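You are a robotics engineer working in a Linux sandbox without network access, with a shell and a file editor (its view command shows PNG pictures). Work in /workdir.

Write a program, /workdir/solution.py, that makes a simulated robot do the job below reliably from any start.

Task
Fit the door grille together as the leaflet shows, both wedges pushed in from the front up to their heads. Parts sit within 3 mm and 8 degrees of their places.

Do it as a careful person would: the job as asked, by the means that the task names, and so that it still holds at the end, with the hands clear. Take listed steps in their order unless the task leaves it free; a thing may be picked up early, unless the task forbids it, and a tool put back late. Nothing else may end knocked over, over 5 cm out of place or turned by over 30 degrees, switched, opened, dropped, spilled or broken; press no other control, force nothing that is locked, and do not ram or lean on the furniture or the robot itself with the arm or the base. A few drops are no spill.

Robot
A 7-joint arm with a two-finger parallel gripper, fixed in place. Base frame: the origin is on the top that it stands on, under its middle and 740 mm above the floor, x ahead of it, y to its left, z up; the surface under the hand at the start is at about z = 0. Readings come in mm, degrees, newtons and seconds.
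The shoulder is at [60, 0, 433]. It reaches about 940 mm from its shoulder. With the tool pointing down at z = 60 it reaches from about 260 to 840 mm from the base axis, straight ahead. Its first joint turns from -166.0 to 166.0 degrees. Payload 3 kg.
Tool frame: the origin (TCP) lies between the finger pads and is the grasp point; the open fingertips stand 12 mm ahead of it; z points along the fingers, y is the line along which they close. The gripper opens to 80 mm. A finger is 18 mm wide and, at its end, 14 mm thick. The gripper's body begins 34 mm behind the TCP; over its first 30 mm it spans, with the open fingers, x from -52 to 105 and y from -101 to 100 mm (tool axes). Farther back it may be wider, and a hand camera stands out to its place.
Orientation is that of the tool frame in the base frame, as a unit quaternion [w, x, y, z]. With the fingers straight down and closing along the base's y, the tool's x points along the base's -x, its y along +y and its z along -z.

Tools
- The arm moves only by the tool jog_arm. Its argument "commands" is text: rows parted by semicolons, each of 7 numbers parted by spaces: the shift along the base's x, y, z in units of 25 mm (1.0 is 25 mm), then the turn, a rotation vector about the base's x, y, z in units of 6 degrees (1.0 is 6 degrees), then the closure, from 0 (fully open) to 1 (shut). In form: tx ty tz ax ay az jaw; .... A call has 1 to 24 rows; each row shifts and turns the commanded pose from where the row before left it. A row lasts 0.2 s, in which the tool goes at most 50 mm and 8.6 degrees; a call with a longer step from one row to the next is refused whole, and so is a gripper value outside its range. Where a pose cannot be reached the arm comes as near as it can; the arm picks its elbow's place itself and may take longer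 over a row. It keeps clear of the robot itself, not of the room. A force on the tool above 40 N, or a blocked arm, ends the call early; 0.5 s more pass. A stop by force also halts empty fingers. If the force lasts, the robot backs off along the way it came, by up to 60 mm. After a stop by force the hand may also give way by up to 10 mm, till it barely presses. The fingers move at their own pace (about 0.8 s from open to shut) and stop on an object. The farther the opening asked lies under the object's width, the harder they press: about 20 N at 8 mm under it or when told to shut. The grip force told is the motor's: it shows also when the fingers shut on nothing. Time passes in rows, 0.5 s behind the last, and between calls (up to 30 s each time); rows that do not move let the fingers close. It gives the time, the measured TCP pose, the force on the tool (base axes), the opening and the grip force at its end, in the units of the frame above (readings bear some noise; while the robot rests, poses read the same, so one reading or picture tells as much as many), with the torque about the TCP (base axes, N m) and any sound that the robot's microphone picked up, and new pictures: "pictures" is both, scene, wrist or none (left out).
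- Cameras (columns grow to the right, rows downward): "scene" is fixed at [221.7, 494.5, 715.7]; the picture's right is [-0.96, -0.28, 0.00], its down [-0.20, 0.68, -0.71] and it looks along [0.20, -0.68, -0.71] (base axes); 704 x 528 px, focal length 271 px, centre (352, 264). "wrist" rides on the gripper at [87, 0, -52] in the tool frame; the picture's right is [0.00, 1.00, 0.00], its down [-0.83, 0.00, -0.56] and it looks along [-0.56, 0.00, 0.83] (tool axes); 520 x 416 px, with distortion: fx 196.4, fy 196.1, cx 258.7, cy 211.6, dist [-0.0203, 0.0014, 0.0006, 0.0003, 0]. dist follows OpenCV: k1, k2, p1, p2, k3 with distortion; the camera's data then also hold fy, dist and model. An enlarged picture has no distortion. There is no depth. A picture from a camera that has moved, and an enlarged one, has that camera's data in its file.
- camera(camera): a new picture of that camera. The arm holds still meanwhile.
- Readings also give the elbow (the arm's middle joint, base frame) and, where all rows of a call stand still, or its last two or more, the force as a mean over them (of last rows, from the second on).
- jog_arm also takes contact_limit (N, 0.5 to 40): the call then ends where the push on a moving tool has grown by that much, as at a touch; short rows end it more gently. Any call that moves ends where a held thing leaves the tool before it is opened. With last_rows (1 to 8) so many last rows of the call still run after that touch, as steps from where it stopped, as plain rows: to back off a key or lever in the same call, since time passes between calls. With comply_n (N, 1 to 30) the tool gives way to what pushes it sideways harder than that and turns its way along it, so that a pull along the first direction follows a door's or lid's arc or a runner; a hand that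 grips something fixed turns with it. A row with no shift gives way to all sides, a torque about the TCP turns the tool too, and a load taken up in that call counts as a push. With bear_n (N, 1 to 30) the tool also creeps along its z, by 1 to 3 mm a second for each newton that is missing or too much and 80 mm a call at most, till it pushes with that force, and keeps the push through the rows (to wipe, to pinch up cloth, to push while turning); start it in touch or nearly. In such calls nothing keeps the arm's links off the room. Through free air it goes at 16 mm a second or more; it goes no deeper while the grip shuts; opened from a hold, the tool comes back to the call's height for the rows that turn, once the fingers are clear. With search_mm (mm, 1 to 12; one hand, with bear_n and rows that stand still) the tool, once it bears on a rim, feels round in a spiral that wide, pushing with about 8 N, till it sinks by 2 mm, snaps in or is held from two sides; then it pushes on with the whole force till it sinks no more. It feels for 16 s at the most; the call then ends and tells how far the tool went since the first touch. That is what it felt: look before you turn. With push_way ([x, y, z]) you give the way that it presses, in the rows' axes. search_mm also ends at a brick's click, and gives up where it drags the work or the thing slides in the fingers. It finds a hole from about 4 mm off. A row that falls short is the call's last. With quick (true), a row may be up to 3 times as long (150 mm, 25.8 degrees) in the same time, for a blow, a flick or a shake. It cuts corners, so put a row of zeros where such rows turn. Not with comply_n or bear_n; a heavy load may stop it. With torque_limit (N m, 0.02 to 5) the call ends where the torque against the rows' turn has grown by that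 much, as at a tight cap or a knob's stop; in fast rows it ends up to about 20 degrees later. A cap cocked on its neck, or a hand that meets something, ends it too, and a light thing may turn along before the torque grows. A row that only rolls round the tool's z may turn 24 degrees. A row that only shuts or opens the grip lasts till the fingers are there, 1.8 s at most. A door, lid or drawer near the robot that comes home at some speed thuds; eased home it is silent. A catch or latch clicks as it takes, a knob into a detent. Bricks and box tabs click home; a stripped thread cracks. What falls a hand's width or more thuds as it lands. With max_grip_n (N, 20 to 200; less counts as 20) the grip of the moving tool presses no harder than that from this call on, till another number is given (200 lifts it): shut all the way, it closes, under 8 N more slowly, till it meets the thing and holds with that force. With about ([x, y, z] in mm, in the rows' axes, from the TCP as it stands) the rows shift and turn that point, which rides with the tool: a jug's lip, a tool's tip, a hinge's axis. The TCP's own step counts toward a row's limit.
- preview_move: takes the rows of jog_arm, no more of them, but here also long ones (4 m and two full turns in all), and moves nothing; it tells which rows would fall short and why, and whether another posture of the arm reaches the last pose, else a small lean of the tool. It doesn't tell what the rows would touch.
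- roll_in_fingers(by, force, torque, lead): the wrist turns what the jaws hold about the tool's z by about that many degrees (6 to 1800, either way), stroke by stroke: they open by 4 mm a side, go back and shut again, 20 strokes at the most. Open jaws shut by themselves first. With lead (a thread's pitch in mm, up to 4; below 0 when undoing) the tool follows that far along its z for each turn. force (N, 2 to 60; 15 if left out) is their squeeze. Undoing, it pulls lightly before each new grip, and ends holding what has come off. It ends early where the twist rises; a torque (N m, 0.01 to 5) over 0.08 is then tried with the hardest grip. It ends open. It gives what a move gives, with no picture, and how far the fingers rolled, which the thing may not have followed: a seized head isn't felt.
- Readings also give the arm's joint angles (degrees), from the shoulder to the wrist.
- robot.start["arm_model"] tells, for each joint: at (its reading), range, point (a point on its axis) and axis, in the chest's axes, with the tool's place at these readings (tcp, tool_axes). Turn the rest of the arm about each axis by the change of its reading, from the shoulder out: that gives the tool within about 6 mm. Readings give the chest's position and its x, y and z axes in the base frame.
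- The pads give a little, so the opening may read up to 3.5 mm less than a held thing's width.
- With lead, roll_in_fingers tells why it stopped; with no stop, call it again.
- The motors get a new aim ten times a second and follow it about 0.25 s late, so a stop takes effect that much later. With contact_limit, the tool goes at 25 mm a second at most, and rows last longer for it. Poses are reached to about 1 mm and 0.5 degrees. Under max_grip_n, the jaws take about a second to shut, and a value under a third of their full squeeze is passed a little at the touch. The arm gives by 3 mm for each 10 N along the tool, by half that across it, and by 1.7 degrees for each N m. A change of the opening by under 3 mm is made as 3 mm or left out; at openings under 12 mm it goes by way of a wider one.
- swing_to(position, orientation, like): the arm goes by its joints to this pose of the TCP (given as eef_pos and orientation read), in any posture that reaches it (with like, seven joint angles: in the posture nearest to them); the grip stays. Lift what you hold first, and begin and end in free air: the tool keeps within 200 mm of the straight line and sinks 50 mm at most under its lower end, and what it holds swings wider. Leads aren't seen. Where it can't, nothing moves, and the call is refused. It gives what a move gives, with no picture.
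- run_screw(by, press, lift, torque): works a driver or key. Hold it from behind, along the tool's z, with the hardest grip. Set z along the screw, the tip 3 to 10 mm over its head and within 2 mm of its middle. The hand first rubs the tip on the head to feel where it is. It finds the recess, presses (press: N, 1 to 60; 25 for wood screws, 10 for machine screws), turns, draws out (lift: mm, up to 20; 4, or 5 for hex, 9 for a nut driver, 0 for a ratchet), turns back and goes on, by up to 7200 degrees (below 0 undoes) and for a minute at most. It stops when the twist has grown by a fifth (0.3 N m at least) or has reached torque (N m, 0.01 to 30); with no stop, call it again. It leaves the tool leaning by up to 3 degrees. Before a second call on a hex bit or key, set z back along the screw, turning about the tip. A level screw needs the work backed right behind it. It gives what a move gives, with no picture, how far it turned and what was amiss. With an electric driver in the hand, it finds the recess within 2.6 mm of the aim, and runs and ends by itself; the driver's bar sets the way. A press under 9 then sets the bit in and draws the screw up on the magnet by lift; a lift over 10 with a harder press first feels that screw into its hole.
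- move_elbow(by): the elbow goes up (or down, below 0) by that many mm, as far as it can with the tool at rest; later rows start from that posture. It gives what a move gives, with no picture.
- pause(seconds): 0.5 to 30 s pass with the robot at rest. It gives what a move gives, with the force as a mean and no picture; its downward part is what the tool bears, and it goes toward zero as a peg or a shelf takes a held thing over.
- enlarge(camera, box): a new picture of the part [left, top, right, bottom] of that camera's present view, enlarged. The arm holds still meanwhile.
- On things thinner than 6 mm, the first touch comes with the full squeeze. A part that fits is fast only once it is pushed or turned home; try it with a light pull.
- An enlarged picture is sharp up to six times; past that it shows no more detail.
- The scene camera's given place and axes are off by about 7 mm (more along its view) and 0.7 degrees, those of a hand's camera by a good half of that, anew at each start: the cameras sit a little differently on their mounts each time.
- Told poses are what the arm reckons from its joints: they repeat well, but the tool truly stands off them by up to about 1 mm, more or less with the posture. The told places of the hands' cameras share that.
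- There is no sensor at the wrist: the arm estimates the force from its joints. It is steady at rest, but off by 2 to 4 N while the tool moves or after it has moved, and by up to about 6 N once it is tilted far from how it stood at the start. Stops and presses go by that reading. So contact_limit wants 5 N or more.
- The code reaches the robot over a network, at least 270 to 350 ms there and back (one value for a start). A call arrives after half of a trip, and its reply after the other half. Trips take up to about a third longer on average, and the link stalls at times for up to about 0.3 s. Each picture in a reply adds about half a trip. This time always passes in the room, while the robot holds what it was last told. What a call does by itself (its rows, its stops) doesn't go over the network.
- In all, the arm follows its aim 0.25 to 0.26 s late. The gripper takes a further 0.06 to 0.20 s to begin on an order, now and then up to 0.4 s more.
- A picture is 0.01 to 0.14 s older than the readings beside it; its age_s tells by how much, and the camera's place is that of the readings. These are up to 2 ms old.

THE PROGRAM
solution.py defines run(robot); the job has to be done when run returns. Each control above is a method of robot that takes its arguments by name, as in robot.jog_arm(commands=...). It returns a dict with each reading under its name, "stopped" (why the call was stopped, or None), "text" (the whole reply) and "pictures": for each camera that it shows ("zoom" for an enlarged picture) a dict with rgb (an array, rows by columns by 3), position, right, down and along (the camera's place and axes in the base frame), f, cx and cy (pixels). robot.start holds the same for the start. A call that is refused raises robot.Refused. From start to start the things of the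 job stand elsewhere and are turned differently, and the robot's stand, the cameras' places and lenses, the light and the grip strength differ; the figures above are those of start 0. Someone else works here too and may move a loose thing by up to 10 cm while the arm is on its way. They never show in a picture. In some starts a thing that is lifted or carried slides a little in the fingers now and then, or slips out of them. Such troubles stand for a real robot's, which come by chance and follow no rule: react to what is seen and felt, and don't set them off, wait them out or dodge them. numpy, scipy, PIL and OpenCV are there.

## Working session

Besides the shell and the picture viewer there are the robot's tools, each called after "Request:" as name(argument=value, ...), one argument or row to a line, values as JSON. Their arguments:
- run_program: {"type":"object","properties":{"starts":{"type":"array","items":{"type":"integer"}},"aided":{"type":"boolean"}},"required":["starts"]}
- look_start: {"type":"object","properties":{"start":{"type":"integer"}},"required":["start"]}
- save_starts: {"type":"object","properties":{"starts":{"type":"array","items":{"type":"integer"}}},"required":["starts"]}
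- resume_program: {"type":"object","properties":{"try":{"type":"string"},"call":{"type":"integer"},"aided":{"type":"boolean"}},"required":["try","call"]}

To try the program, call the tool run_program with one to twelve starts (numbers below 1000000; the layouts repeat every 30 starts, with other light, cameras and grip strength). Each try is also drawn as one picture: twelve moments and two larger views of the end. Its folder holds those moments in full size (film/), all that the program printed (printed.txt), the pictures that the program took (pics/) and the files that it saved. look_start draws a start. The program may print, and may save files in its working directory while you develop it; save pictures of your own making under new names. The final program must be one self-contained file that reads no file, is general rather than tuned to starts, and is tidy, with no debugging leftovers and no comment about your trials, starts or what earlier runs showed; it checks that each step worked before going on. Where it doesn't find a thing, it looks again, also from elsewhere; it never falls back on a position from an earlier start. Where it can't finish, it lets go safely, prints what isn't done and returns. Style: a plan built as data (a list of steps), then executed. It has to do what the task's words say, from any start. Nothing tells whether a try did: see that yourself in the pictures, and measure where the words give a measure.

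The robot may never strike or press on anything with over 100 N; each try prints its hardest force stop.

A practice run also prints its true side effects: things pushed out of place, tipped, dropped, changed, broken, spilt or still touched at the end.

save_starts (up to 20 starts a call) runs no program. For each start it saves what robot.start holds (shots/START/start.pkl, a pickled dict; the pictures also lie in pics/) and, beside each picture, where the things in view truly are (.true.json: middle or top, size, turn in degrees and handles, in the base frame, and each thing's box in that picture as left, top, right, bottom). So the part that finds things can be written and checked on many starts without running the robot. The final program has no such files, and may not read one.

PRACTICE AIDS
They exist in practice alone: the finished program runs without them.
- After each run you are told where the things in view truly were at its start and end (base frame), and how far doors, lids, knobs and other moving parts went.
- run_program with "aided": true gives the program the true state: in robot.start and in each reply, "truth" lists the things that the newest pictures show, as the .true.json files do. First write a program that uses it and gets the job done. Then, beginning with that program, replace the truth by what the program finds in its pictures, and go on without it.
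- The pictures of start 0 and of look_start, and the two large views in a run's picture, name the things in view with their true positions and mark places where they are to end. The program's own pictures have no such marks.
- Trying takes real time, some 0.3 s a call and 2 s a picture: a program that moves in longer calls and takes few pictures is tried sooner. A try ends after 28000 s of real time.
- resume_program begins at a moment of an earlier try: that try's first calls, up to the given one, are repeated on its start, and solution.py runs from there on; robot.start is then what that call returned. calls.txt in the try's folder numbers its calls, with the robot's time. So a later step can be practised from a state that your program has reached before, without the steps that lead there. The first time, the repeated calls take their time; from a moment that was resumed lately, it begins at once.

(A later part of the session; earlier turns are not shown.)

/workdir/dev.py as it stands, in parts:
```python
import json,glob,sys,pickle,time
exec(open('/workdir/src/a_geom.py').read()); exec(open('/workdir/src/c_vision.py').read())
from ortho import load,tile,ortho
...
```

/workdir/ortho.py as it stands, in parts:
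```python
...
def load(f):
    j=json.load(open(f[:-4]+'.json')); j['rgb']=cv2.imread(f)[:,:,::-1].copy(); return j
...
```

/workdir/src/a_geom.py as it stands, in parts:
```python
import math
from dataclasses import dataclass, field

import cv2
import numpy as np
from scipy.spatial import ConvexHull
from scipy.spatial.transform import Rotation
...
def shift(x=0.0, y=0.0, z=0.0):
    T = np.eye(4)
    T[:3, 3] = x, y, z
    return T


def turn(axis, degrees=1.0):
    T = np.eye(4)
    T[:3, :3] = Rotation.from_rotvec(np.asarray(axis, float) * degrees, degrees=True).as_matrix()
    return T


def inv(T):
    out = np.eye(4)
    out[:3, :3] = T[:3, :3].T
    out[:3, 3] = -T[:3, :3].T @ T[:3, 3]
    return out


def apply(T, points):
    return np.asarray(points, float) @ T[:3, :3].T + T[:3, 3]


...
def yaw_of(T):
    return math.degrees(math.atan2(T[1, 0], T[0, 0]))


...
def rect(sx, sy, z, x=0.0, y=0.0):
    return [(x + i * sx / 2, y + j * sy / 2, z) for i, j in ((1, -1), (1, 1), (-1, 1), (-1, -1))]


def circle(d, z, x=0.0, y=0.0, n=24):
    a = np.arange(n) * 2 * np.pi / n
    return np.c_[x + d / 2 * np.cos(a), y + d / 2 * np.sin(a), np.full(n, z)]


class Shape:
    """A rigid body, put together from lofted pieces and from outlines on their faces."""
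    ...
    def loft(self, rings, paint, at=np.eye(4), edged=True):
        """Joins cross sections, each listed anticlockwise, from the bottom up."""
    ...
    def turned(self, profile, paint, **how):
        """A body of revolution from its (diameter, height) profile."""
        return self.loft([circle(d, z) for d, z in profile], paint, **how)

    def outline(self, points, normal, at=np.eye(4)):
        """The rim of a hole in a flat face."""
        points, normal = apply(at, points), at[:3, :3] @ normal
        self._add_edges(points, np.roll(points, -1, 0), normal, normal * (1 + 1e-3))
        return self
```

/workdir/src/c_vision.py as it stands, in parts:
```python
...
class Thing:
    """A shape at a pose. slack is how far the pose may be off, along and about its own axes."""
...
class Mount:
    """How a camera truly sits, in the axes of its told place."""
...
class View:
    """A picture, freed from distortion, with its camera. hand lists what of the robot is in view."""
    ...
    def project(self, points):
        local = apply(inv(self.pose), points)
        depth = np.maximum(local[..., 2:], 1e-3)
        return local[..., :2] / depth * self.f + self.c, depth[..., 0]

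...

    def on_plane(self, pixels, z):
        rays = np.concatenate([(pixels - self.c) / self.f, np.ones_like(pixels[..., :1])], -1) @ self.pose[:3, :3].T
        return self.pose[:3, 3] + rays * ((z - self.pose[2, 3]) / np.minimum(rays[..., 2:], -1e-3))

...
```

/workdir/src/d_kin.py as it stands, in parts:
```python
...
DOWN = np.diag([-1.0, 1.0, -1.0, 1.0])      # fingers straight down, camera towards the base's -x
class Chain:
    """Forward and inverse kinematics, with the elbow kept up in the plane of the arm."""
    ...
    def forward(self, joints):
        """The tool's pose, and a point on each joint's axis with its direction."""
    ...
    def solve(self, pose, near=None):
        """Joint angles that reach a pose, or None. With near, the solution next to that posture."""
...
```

```bash
cd /workdir
python - <<'EOF'
import pickle
exec(open('/workdir/src/a_geom.py').read())
np.set_printoptions(precision=2,suppress=True,linewidth=200)
for s in range(0,20,2):
    r=pickle.load(open(f'/workdir/shots/{s}/start.pkl','rb')); p=r['pictures']['wrist']
    T=shift(*r['eef_pos']); T[:3,:3]=Rotation.from_quat(np.roll(r['orientation'],-1)).as_matrix()
    C=shift(*p['position']); C[:3,:3]=np.array([p['right'],p['down'],p['along']]).T
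    L=inv(T)@C; print(s,L[:3,3],L[:3,2],p['f'],p['cx'],p['cy'],p['dist'],p['rgb'].shape)
EOF
python - <<'EOF'
import re
s=open('/workdir/src/a_geom.py').read()
s=s.replace("from dataclasses import dataclass, field\n","from dataclasses import dataclass, field\nfrom functools import cached_property\n").replace("from scipy.spatial import ConvexHull","from scipy.spatial import ConvexHull, cKDTree")
s+='''
    @cached_property
    def corners(self):
        return np.concatenate([corners for corners, _ in self.pieces])

    @cached_property
    def bounds(self):
        return np.array([self.corners.min(0), self.corners.max(0)])

    @cached_property
    def cloud(self):
        """Points all over the surface, about 5 mm apart, with the outermost corners among them."""
        points = np.concatenate([self.corners[ConvexHull(self.corners).vertices], self.corners, self.skin[:, 0]])
        return points[np.unique(np.round(points / 5), axis=0, return_index=True)[1]]
'''
open('/workdir/src/a_geom.py','w').write(s)
EOF
cat > src/b_shapes.py <<'EOF'


# ---------------------------------------------------------------------------
# The kit. Each shape stands on its origin; the grille's front is the frame's -y
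# ---------------------------------------------------------------------------

TABLE, WOOD, DARK, GREY, COPPER, BRASS, PAPER = range(7)
POST, PITCH = 102, 50                       # from the grille's middle to a post, and from picket to picket
BAR, LEDGE, SHOULDER, POST_TOP = 33, 113.3, 161.3, 194.5    # heights on the frame
RAIL = 8                                    # thickness of a rail


def frame_shape():
    shape = Shape().box(305.6, 71, 0, 9, WOOD).box(236, 27.7, 9, BAR, DARK)
    for side in (-1, 1):
        x = side * POST
        shape.box(11.6, 25.3, 9, 25.2, COPPER, x=side * 123.8)
        shape.loft([rect(sx, sy, z, x) for sx, sy, z in (
            (17.3, 17.3, BAR), (17.3, 17.3, LEDGE), (13.8, 13.8, LEDGE), (13.8, 13.8, SHOULDER),
            (13.9, 7.9, SHOULDER), (13.9, 7.9, 187), (5, 3, POST_TOP))], DARK)
        for face in (-1, 1):
            slot = [(x + dx, face * 3.95, z) for dx, z in ((-3, 168), (3, 168), (3, 181.3), (-3, 181.3))]
            shape.outline(slot, face * Y)
    for k in (-1, 0, 1):
        shape.outline(circle(10.7, BAR, k * PITCH), Z)
    return shape


def rail_shape(width, post_hole, slots, paint):
    shape = Shape().box(236, width, 0, RAIL, paint)
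    for z, normal in ((0, -Z), (RAIL, Z)):
        for k in (-1, 1):
            shape.outline(rect(15.5, post_hole, z, k * POST), normal)
        for k in (-1, 0, 1):
            shape.outline(circle(11.5, z, k * PITCH), normal)
        for k in slots:
            shape.outline(rect(11, 7, z, k * PITCH), normal)
    return shape


def picket_shape(paint):
    peg = [(8, 0), (9.85, 1.5), (9.85, 22)]
    return Shape().turned(peg, paint).turned([(9.85, 101.6), (9.85, 166), (2.6, 174)], paint)


def ring_shape():
    upright = shift(z=25.8) @ turn(X, 90)
    shape = Shape().turned([(35.3, -4.1), (37.3, -3.1), (37.3, 3.1), (35.3, 4.1)], COPPER, at=upright)
    hollow = np.linalg.norm(shape.skin[:, 0, ::2] - (0, 25.8), axis=1) < 15
    shape.skin, shape.paint = shape.skin[~hollow], shape.paint[~hollow]
    for face in (-1, 1):
        shape.outline(circle(28.6, face * 4.1), face * Z, upright)
    return shape.box(18, 9.5, 7, 10, COPPER).loft([rect(8, 4, 0), rect(10, 6, 1.5), rect(10, 6, 7)], COPPER)


def wedge_shape():
    tongue = [rect(width, top - bottom, y, 0, -(top + bottom) / 2)
              for width, bottom, top, y in ((4.9, 0, 11.8, -5.3), (4.9, 0, 8, 20), (2, 1, 6, 25))]
    return Shape().box(12, 19.7, 0, 19, BRASS, y=-15.15).loft(tongue, BRASS, at=turn(X, -90))


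def ball_shape():
    ball = [(21.6 * math.cos(a), 31.5 + 10.8 * math.sin(a)) for a in np.radians([*range(-60, 90, 15), 87])]
    return Shape().turned([(19, 0), (19, 18), (14.5, 18), *ball], BRASS)


FRAME = frame_shape()
RACK = Shape().box(149.5, 36, 0, 30, WOOD)
TRAY = Shape().box(120, 90, 0, 14, WOOD)
REST = Shape().box(158, 15.5, 0, 6, WOOD).box(12, 105, 0, 12, WOOD, x=-85).box(12, 105, 0, 12, WOOD, x=85)
LEAFLET = Shape().loft([rect(420, 3, 0, y=-95), rect(420, 3, 265, y=39)], PAPER)
TWISTED = (picket_shape(DARK).box(11.9, 11.9, 22, 28, DARK).box(11.9, 11.9, 94, 101.6, DARK)
           .turned([(14, 28), (14, 94)], DARK, edged=False))
BEADED = picket_shape(GREY).turned([(15.9, 22), (15.9, 25.5), (11.9, 31), (11.9, 52.5), (20.9, 58.4), (20.9, 63.6),
                                    (11.9, 70.8), (11.9, 93.3), (15.9, 97.6), (15.9, 101.6)], GREY)
SLOTTED = rail_shape(24, 15.5, (-1.5, -0.5, 0.5, 1.5), GREY)
CAP = rail_shape(28, 9.3, (), DARK)
RING = ring_shape()
WEDGE = wedge_shape()
BALL = ball_shape()
BUD = Shape().turned([(19, 0), (19, 18), (15.3, 18), (10.5, 23.6), (15.7, 25.7), (19, 27), (17.8, 33), (10.2, 40.8),
                      (4, 44)], GREY)
STAND = (Shape().box(347, 347, 72, 100, DARK, x=-21.5, y=38.5).turned([(230, 0), (230, 72)], DARK)
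         .turned([(190, 100), (190, 150), (130, 240), (130, 500)], PAPER, at=shift(45)))
EOF
cat >> src/d_kin.py <<'EOF'


def hand_boxes(opening):
    """The hand as boxes in the tool frame: lower and upper corners."""
    w = opening / 2
    fingers = [[(-9, w, -7), (9, w + 14.5, 12)], [(-10.5, w, -20), (10.5, w + 20, -7)],
               [(-11, w, -34), (11, w + 26, -20)]]
    mirrored = [[(low[0], -high[1], low[2]), (high[0], -low[1], high[2])] for low, high in fingers]
    body = [[(-23, -104, -100), (23, 104, -32)], [(-33, -100, -102), (33, 100, -55)],
            [(-55, -28, -100), (0, 28, -46)], [(70, -21, -90), (112, 21, -38)], [(0, -12, -108), (90, 12, -66)]]
    return np.array(fingers + mirrored + body, float)


def hand_shape(opening):
    shape = Shape()
    for low, high in hand_boxes(opening)[:7]:
        shape.box(*(high - low + 1)[:2], low[2], high[2] + 0.5, DARK, *((high + low) / 2)[:2], edged=False)
    return shape


class Room:
    """Everything the arm has to keep off: things, the table top and the wall behind the leaflet."""

    def __init__(self, chain, things, table, wall):
        self.chain = chain
        self.cloud = np.concatenate([apply(thing.pose, thing.shape.cloud) for thing in things])
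        self.tree = cKDTree(self.cloud)
        self.planes = np.array([(0, 0, 1, -table), wall])

    def box_gap(self, pose, boxes):
        local = apply(inv(pose), self.cloud)
        local = local[((local > boxes[:, 0].min(0) - 40) & (local < boxes[:, 1].max(0) + 40)).all(1)]
        middles, halves = boxes.mean(1), (boxes[:, 1] - boxes[:, 0]) / 2
        outside = np.abs(local[:, None] - middles) - halves
        to_things = np.linalg.norm(np.maximum(outside, 0), axis=2) + np.minimum(outside.max(2), 0)
        normals, offsets = self.planes[:, :3], self.planes[:, 3]
        to_planes = apply(pose, middles) @ normals.T + offsets - halves @ np.abs(normals @ pose[:3, :3]).T
        return min(to_things.min(initial=40), to_planes.min())

    def gap(self, pose, opening, load=None):
        """How far the hand at this pose, and a load given in the tool frame, stay from everything."""
        gap = self.box_gap(pose, hand_boxes(opening))
        return gap if load is None else min(gap, self.box_gap(pose @ load.pose, load.shape.bounds[None]))

    def links_gap(self, joints):
        tool, points, _ = self.chain.forward(joints)
        wrist = apply(tool, [(0, 0, -125), (0, 0, -165), (0, 0, -215)])
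        centres = np.concatenate([wrist, np.linspace(points[4], points[3], 6)[:4]])
        room = np.c_[self.tree.query(centres)[0], centres @ self.planes[:, :3].T + self.planes[:, 3]]
        return (room.min(1) - (52, 55, 58, 62, 65, 65, 65)).min()

    def line_is_free(self, poses, opening, load=None, margin=1.0):
        """Whether the tool can pass through these poses in straight lines, in one posture."""
        joints = None
        for pose in poses:
            joints = self.chain.solve(pose, joints)
            if joints is None or self.links_gap(joints) < 0:
                return False
        return all(self.gap(pose, opening, load) >= margin
                   for a, b in zip(poses, poses[1:] or poses) for pose in between(a, b, 12))

    def swing_is_free(self, first, last, opening, load=None, margin=18.0):
        """Whether the joints can go straight from one posture to the other."""
        path = np.linspace(first, last, int((np.abs(last - first) * (4, 4, 4, 4, 2, 2, 1)).max() / 9) + 2)
        return all(self.gap(self.chain.forward(joints)[0], opening, load) >= margin and self.links_gap(joints) >= 5
                   for joints in path)


def between(a, b, spacing):
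    """Poses along the straight way from a to b."""
    rotation = Rotation.from_matrix(b[:3, :3] @ a[:3, :3].T).as_rotvec(degrees=True)
    way = (b - a)[:3, 3]
    count = math.ceil(max(np.linalg.norm(way), 2 * np.linalg.norm(rotation)) / spacing) + 1
    return [shift(*(a[:3, 3] + k * way)) @ turn(rotation, k) @ shift(*-a[:3, 3]) @ a for k in np.linspace(0, 1, count)]
EOF
cat > src/e_arm.py <<'EOF'


# ---------------------------------------------------------------------------
# Moving the arm and taking pictures
# ---------------------------------------------------------------------------

class Setback(Exception):
    """A move or a check went wrong; the step has to be looked at anew."""


class Arm:
    """The robot's calls in terms of poses. aim is the commanded pose, pose the measured one."""

    def __init__(self, robot):
        self.robot, self.chain = robot, Chain(robot.start)
        self.mount = Mount((4, 4, 4, 0.5, 0.5, 0.5))
        self.opening = 80.0
        self.note(robot.start)
        self.aim = self.pose
        self.lens = View(robot.start["pictures"]["wrist"], self.mount)
        self.camera = inv(self.pose) @ self.lens.told

    def note(self, reply):
        """Takes over a reply's readings; tells whether the call ran to its end."""
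        self.pose = shift(*reply["eef_pos"])
        self.pose[:3, :3] = Rotation.from_quat(np.roll(reply["orientation"], -1)).as_matrix()
        self.joints, self.width = np.array(reply["joint angles"], float), reply["grip_width"]
        self.force = np.array(reply["ft_force"], float)
        if reply["stopped"]:
            self.aim = self.pose
        return not reply["stopped"]

    def jog(self, steps, **options):
        rows = [" ".join(f"{v:.5f}" for v in (*step[:3] / 25, *step[3:] / 6, 1 - self.opening / 80)) for step in steps]
        return all(self.note(self.robot.jog_arm(commands=";".join(rows[i:i + 24]), pictures="none", **options))
                   for i in range(0, len(rows), 24))

    def line(self, goal, pace=25.0, rest=0, **options):
        """Goes straight to a pose, pace mm a row; tells whether it got there unhindered."""
        way = np.r_[(goal - self.aim)[:3, 3],
                    Rotation.from_matrix(goal[:3, :3] @ self.aim[:3, :3].T).as_rotvec(degrees=True)]
        count = max(1, math.ceil(np.linalg.norm(way[:3]) / pace), math.ceil(np.linalg.norm(way[3:]) / 5))
        self.aim = goal
        return self.jog([way / count] * count + [np.zeros(6)] * rest, **options)

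    def swing(self, goal, joints):
        quaternion = np.roll(Rotation.from_matrix(goal[:3, :3]).as_quat(), 1)
        reply = self.robot.swing_to(position=goal[:3, 3].tolist(), orientation=quaternion.tolist(),
                                    like=joints.tolist())
        self.aim = goal
        return self.note(reply)

    def jaws(self, opening):
        if opening != self.opening:
            self.opening = float(opening)
            self.jog([np.zeros(6)])

    def view(self, points=None):
        """A picture from the wrist, enlarged to the part that shows these points if that gains anything."""
        box = None
        if points is not None:
            self.lens.told = self.pose @ self.camera
            box = self.lens.box_around(points)
        reply = (self.robot.camera(camera="wrist") if box is None else self.robot.enlarge(camera="wrist", box=box))
        self.note(reply)
        view = View(reply["pictures"]["wrist" if box is None else "zoom"], self.mount)
        self.pose = view.told @ inv(self.camera)
        view.hand = [Thing("hand", hand_shape(self.width), self.pose)]
        return view

    def facing(self, point, distance, yaw, tilt):
        """The tool pose from which the wrist camera looks at a point."""
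        pose = turn(Z, yaw) @ turn(Y, tilt) @ DOWN
        return shift(*(point - apply(pose @ self.camera, Z * distance))) @ pose
EOF
python - <<'EOF'
s=open('/workdir/src/c_vision.py').read()
s=s.replace('''    def on_plane(''','''    def box_around(self, points):
        """The part of the picture to enlarge for these points, or None where they fill most of it."""
        pixels = self.project(points)[0].clip(0, self.size)
        share = max(((np.ptp(pixels, axis=0) + 16) / self.size).max(), 1 / 6)
        if share > 0.8:
            return None
        corner = ((pixels.min(0) + pixels.max(0) - share * self.size) / 2).clip(0, (1 - share) * self.size)
        return [round(v) for v in (*corner, *(corner + share * self.size))]

    def on_plane(''')
open('/workdir/src/c_vision.py','w').write(s)
EOF
cat > exp2.py <<'EOF'

def truth_frame(robot):
    T={}
    for t in robot.start['truth'] if isinstance(robot.start['truth'],list) else robot.start['truth']['things']: T[t['name']]=t
    b=T['beaded picket']; return shift(b['centre'][0],b['centre'][1],0)@turn(Z,b['yaw'])@shift(235,-35)
def run(robot):
    import pickle
    np.set_printoptions(precision=2,suppress=True,linewidth=200)
    arm=Arm(robot); F=truth_frame(robot); log=[]
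    def go(T):
        q=arm.chain.solve(T)
        if q is None: print('noik'); return False
        try: arm.swing(T,q)
        except robot.Refused as e: print('refused',e); return False
        arm.jog([np.zeros(6)]); return True
    az=lambda p: math.degrees(math.atan2(p[1],p[0]-60))
    a=az(arm.pose[:3,3]); go(shift(60)@turn(Z,a)@shift(380,0,520)@turn(Y,15)@DOWN); arm.view()
    a=az(F[:3,3]); pts=apply(F,FRAME.corners)
    for x,y in ((215,0),(0,-30),(-215,-30)):
        c=apply(F,[x,y,0]); T=arm.facing(c,500,a,34 if x>0 else 25 if x==0 else 12)
        if go(T):
            arm.view()
            if x>=0:
                for b in ([50,20,290,212],[230,20,470,212],[50,150,290,342],[230,150,470,342]): robot.enlarge(camera='wrist',box=b)
            else: robot.enlarge(camera='wrist',box=[130,107,390,315])
    c=apply(F,[0,0,90])
    for yaw,tilt in ((0,0),(80,25),(170,30),(-80,25),(-80,-10)):
        if yaw==170 and yaw_of(F)==0: continue
        T=arm.facing(c,330,a+yaw,tilt); 
        if T[2,3]<320: T=arm.facing(c,400,a+yaw,tilt)
        if go(T): arm.view(pts)
    go(arm.facing(c,400,a,20))
    for w in (80,20):
        arm.jaws(w); arm.view(apply(arm.pose,[(x,y,z) for x in (-10,10) for y in (-w/2-16,w/2+16) for z in (-15,14)]))
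    cam=robot.start['pictures']['scene']['position']; b=az(cam)
    if abs((b-a+180)%360-180)<130 and go(shift(60)@turn(Z,a)@shift(400,0,450)@turn(Z,(b-a)*1.0)@turn(Y,-60)@DOWN): arm.view()
    print('done')
EOF
cat > build.sh <<'EOF'
#!/bin/bash
cd /workdir; cat src/*.py "$@" > solution.py; python -m py_compile solution.py && wc -l solution.py
EOF
chmod +x build.sh; ./build.sh exp2.py; python - <<'EOF'
import time; t=time.time()
exec(open('/workdir/solution.py').read())
print(time.time()-t, [len(s.cloud) for s in (FRAME,LEAFLET,STAND,TWISTED,SLOTTED,RING,BALL)]); t=time.time(); hand_shape(20); print(time.time()-t)
EOF
```

```text
0 [ 86.09  -0.44 -52.07] [-0.56  0.    0.83] 196.4 258.7 211.6 [-0.02  0.    0.    0.    0.  ] (416, 520, 3)
2 [ 86.1   0.5 -52.1] [-0.56 -0.    0.83] 196.4 258.7 211.6 [-0.02  0.    0.    0.    0.  ] (416, 520, 3)
4 [ 86.7  -0.5 -52.3] [-0.56  0.    0.83] 196.4 258.7 211.6 [-0.02  0.    0.    0.    0.  ] (416, 520, 3)
6 [ 86.1   0.5 -52.3] [-0.56  0.    0.83] 196.4 258.7 211.6 [-0.02  0.    0.    0.    0.  ] (416, 520, 3)
8 [ 86.41  -0.53 -52.13] [-0.56  0.    0.83] 196.4 258.7 211.6 [-0.02  0.    0.    0.    0.  ] (416, 520, 3)
10 [ 86.9    0.25 -52.13] [-0.56 -0.    0.83] 196.4 258.7 211.6 [-0.02  0.    0.    0.    0.  ] (416, 520, 3)
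12 [ 86.8   -0.4  -52.13] [-0.56 -0.    0.83] 196.4 258.7 211.6 [-0.02  0.    0.    0.    0.  ] (416, 520, 3)
14 [ 85.6   -0.43 -52.3 ] [-0.56 -0.    0.83] 196.4 258.7 211.6 [-0.02  0.    0.    0.    0.  ] (416, 520, 3)
16 [ 86.1  -0.1 -52. ] [-0.56  0.    0.83] 196.4 258.7 211.6 [-0.02  0.    0.    0.    0.  ] (416, 520, 3)
18 [ 85.9  -0.6 -52.1] [-0.56  0.    0.83] 196.4 258.7 211.6 [-0.02  0.    0.    0.    0.  ] (416, 520, 3)
655 solution.py
0.4422881603240967 [2876, 5947, 17513, 250, 490, 108, 157]
0.004804372787475586
```

```bash
cd /workdir; python - <<'EOF'
s=open('exp2.py').read()
s=s.replace("    def go(T):","    v0=arm.view\n    def view(p=None):\n        before=arm.pose; v=v0(p); log.append((before,v.told,arm.joints,arm.width)); return v\n    arm.view=view\n    def go(T):")
s=s.replace("    print('done')","    pickle.dump((log,F),open('log.pkl','wb'))")
open('exp2.py','w').write(s)
EOF
./build.sh exp2.py
```

```text
659 solution.py
```

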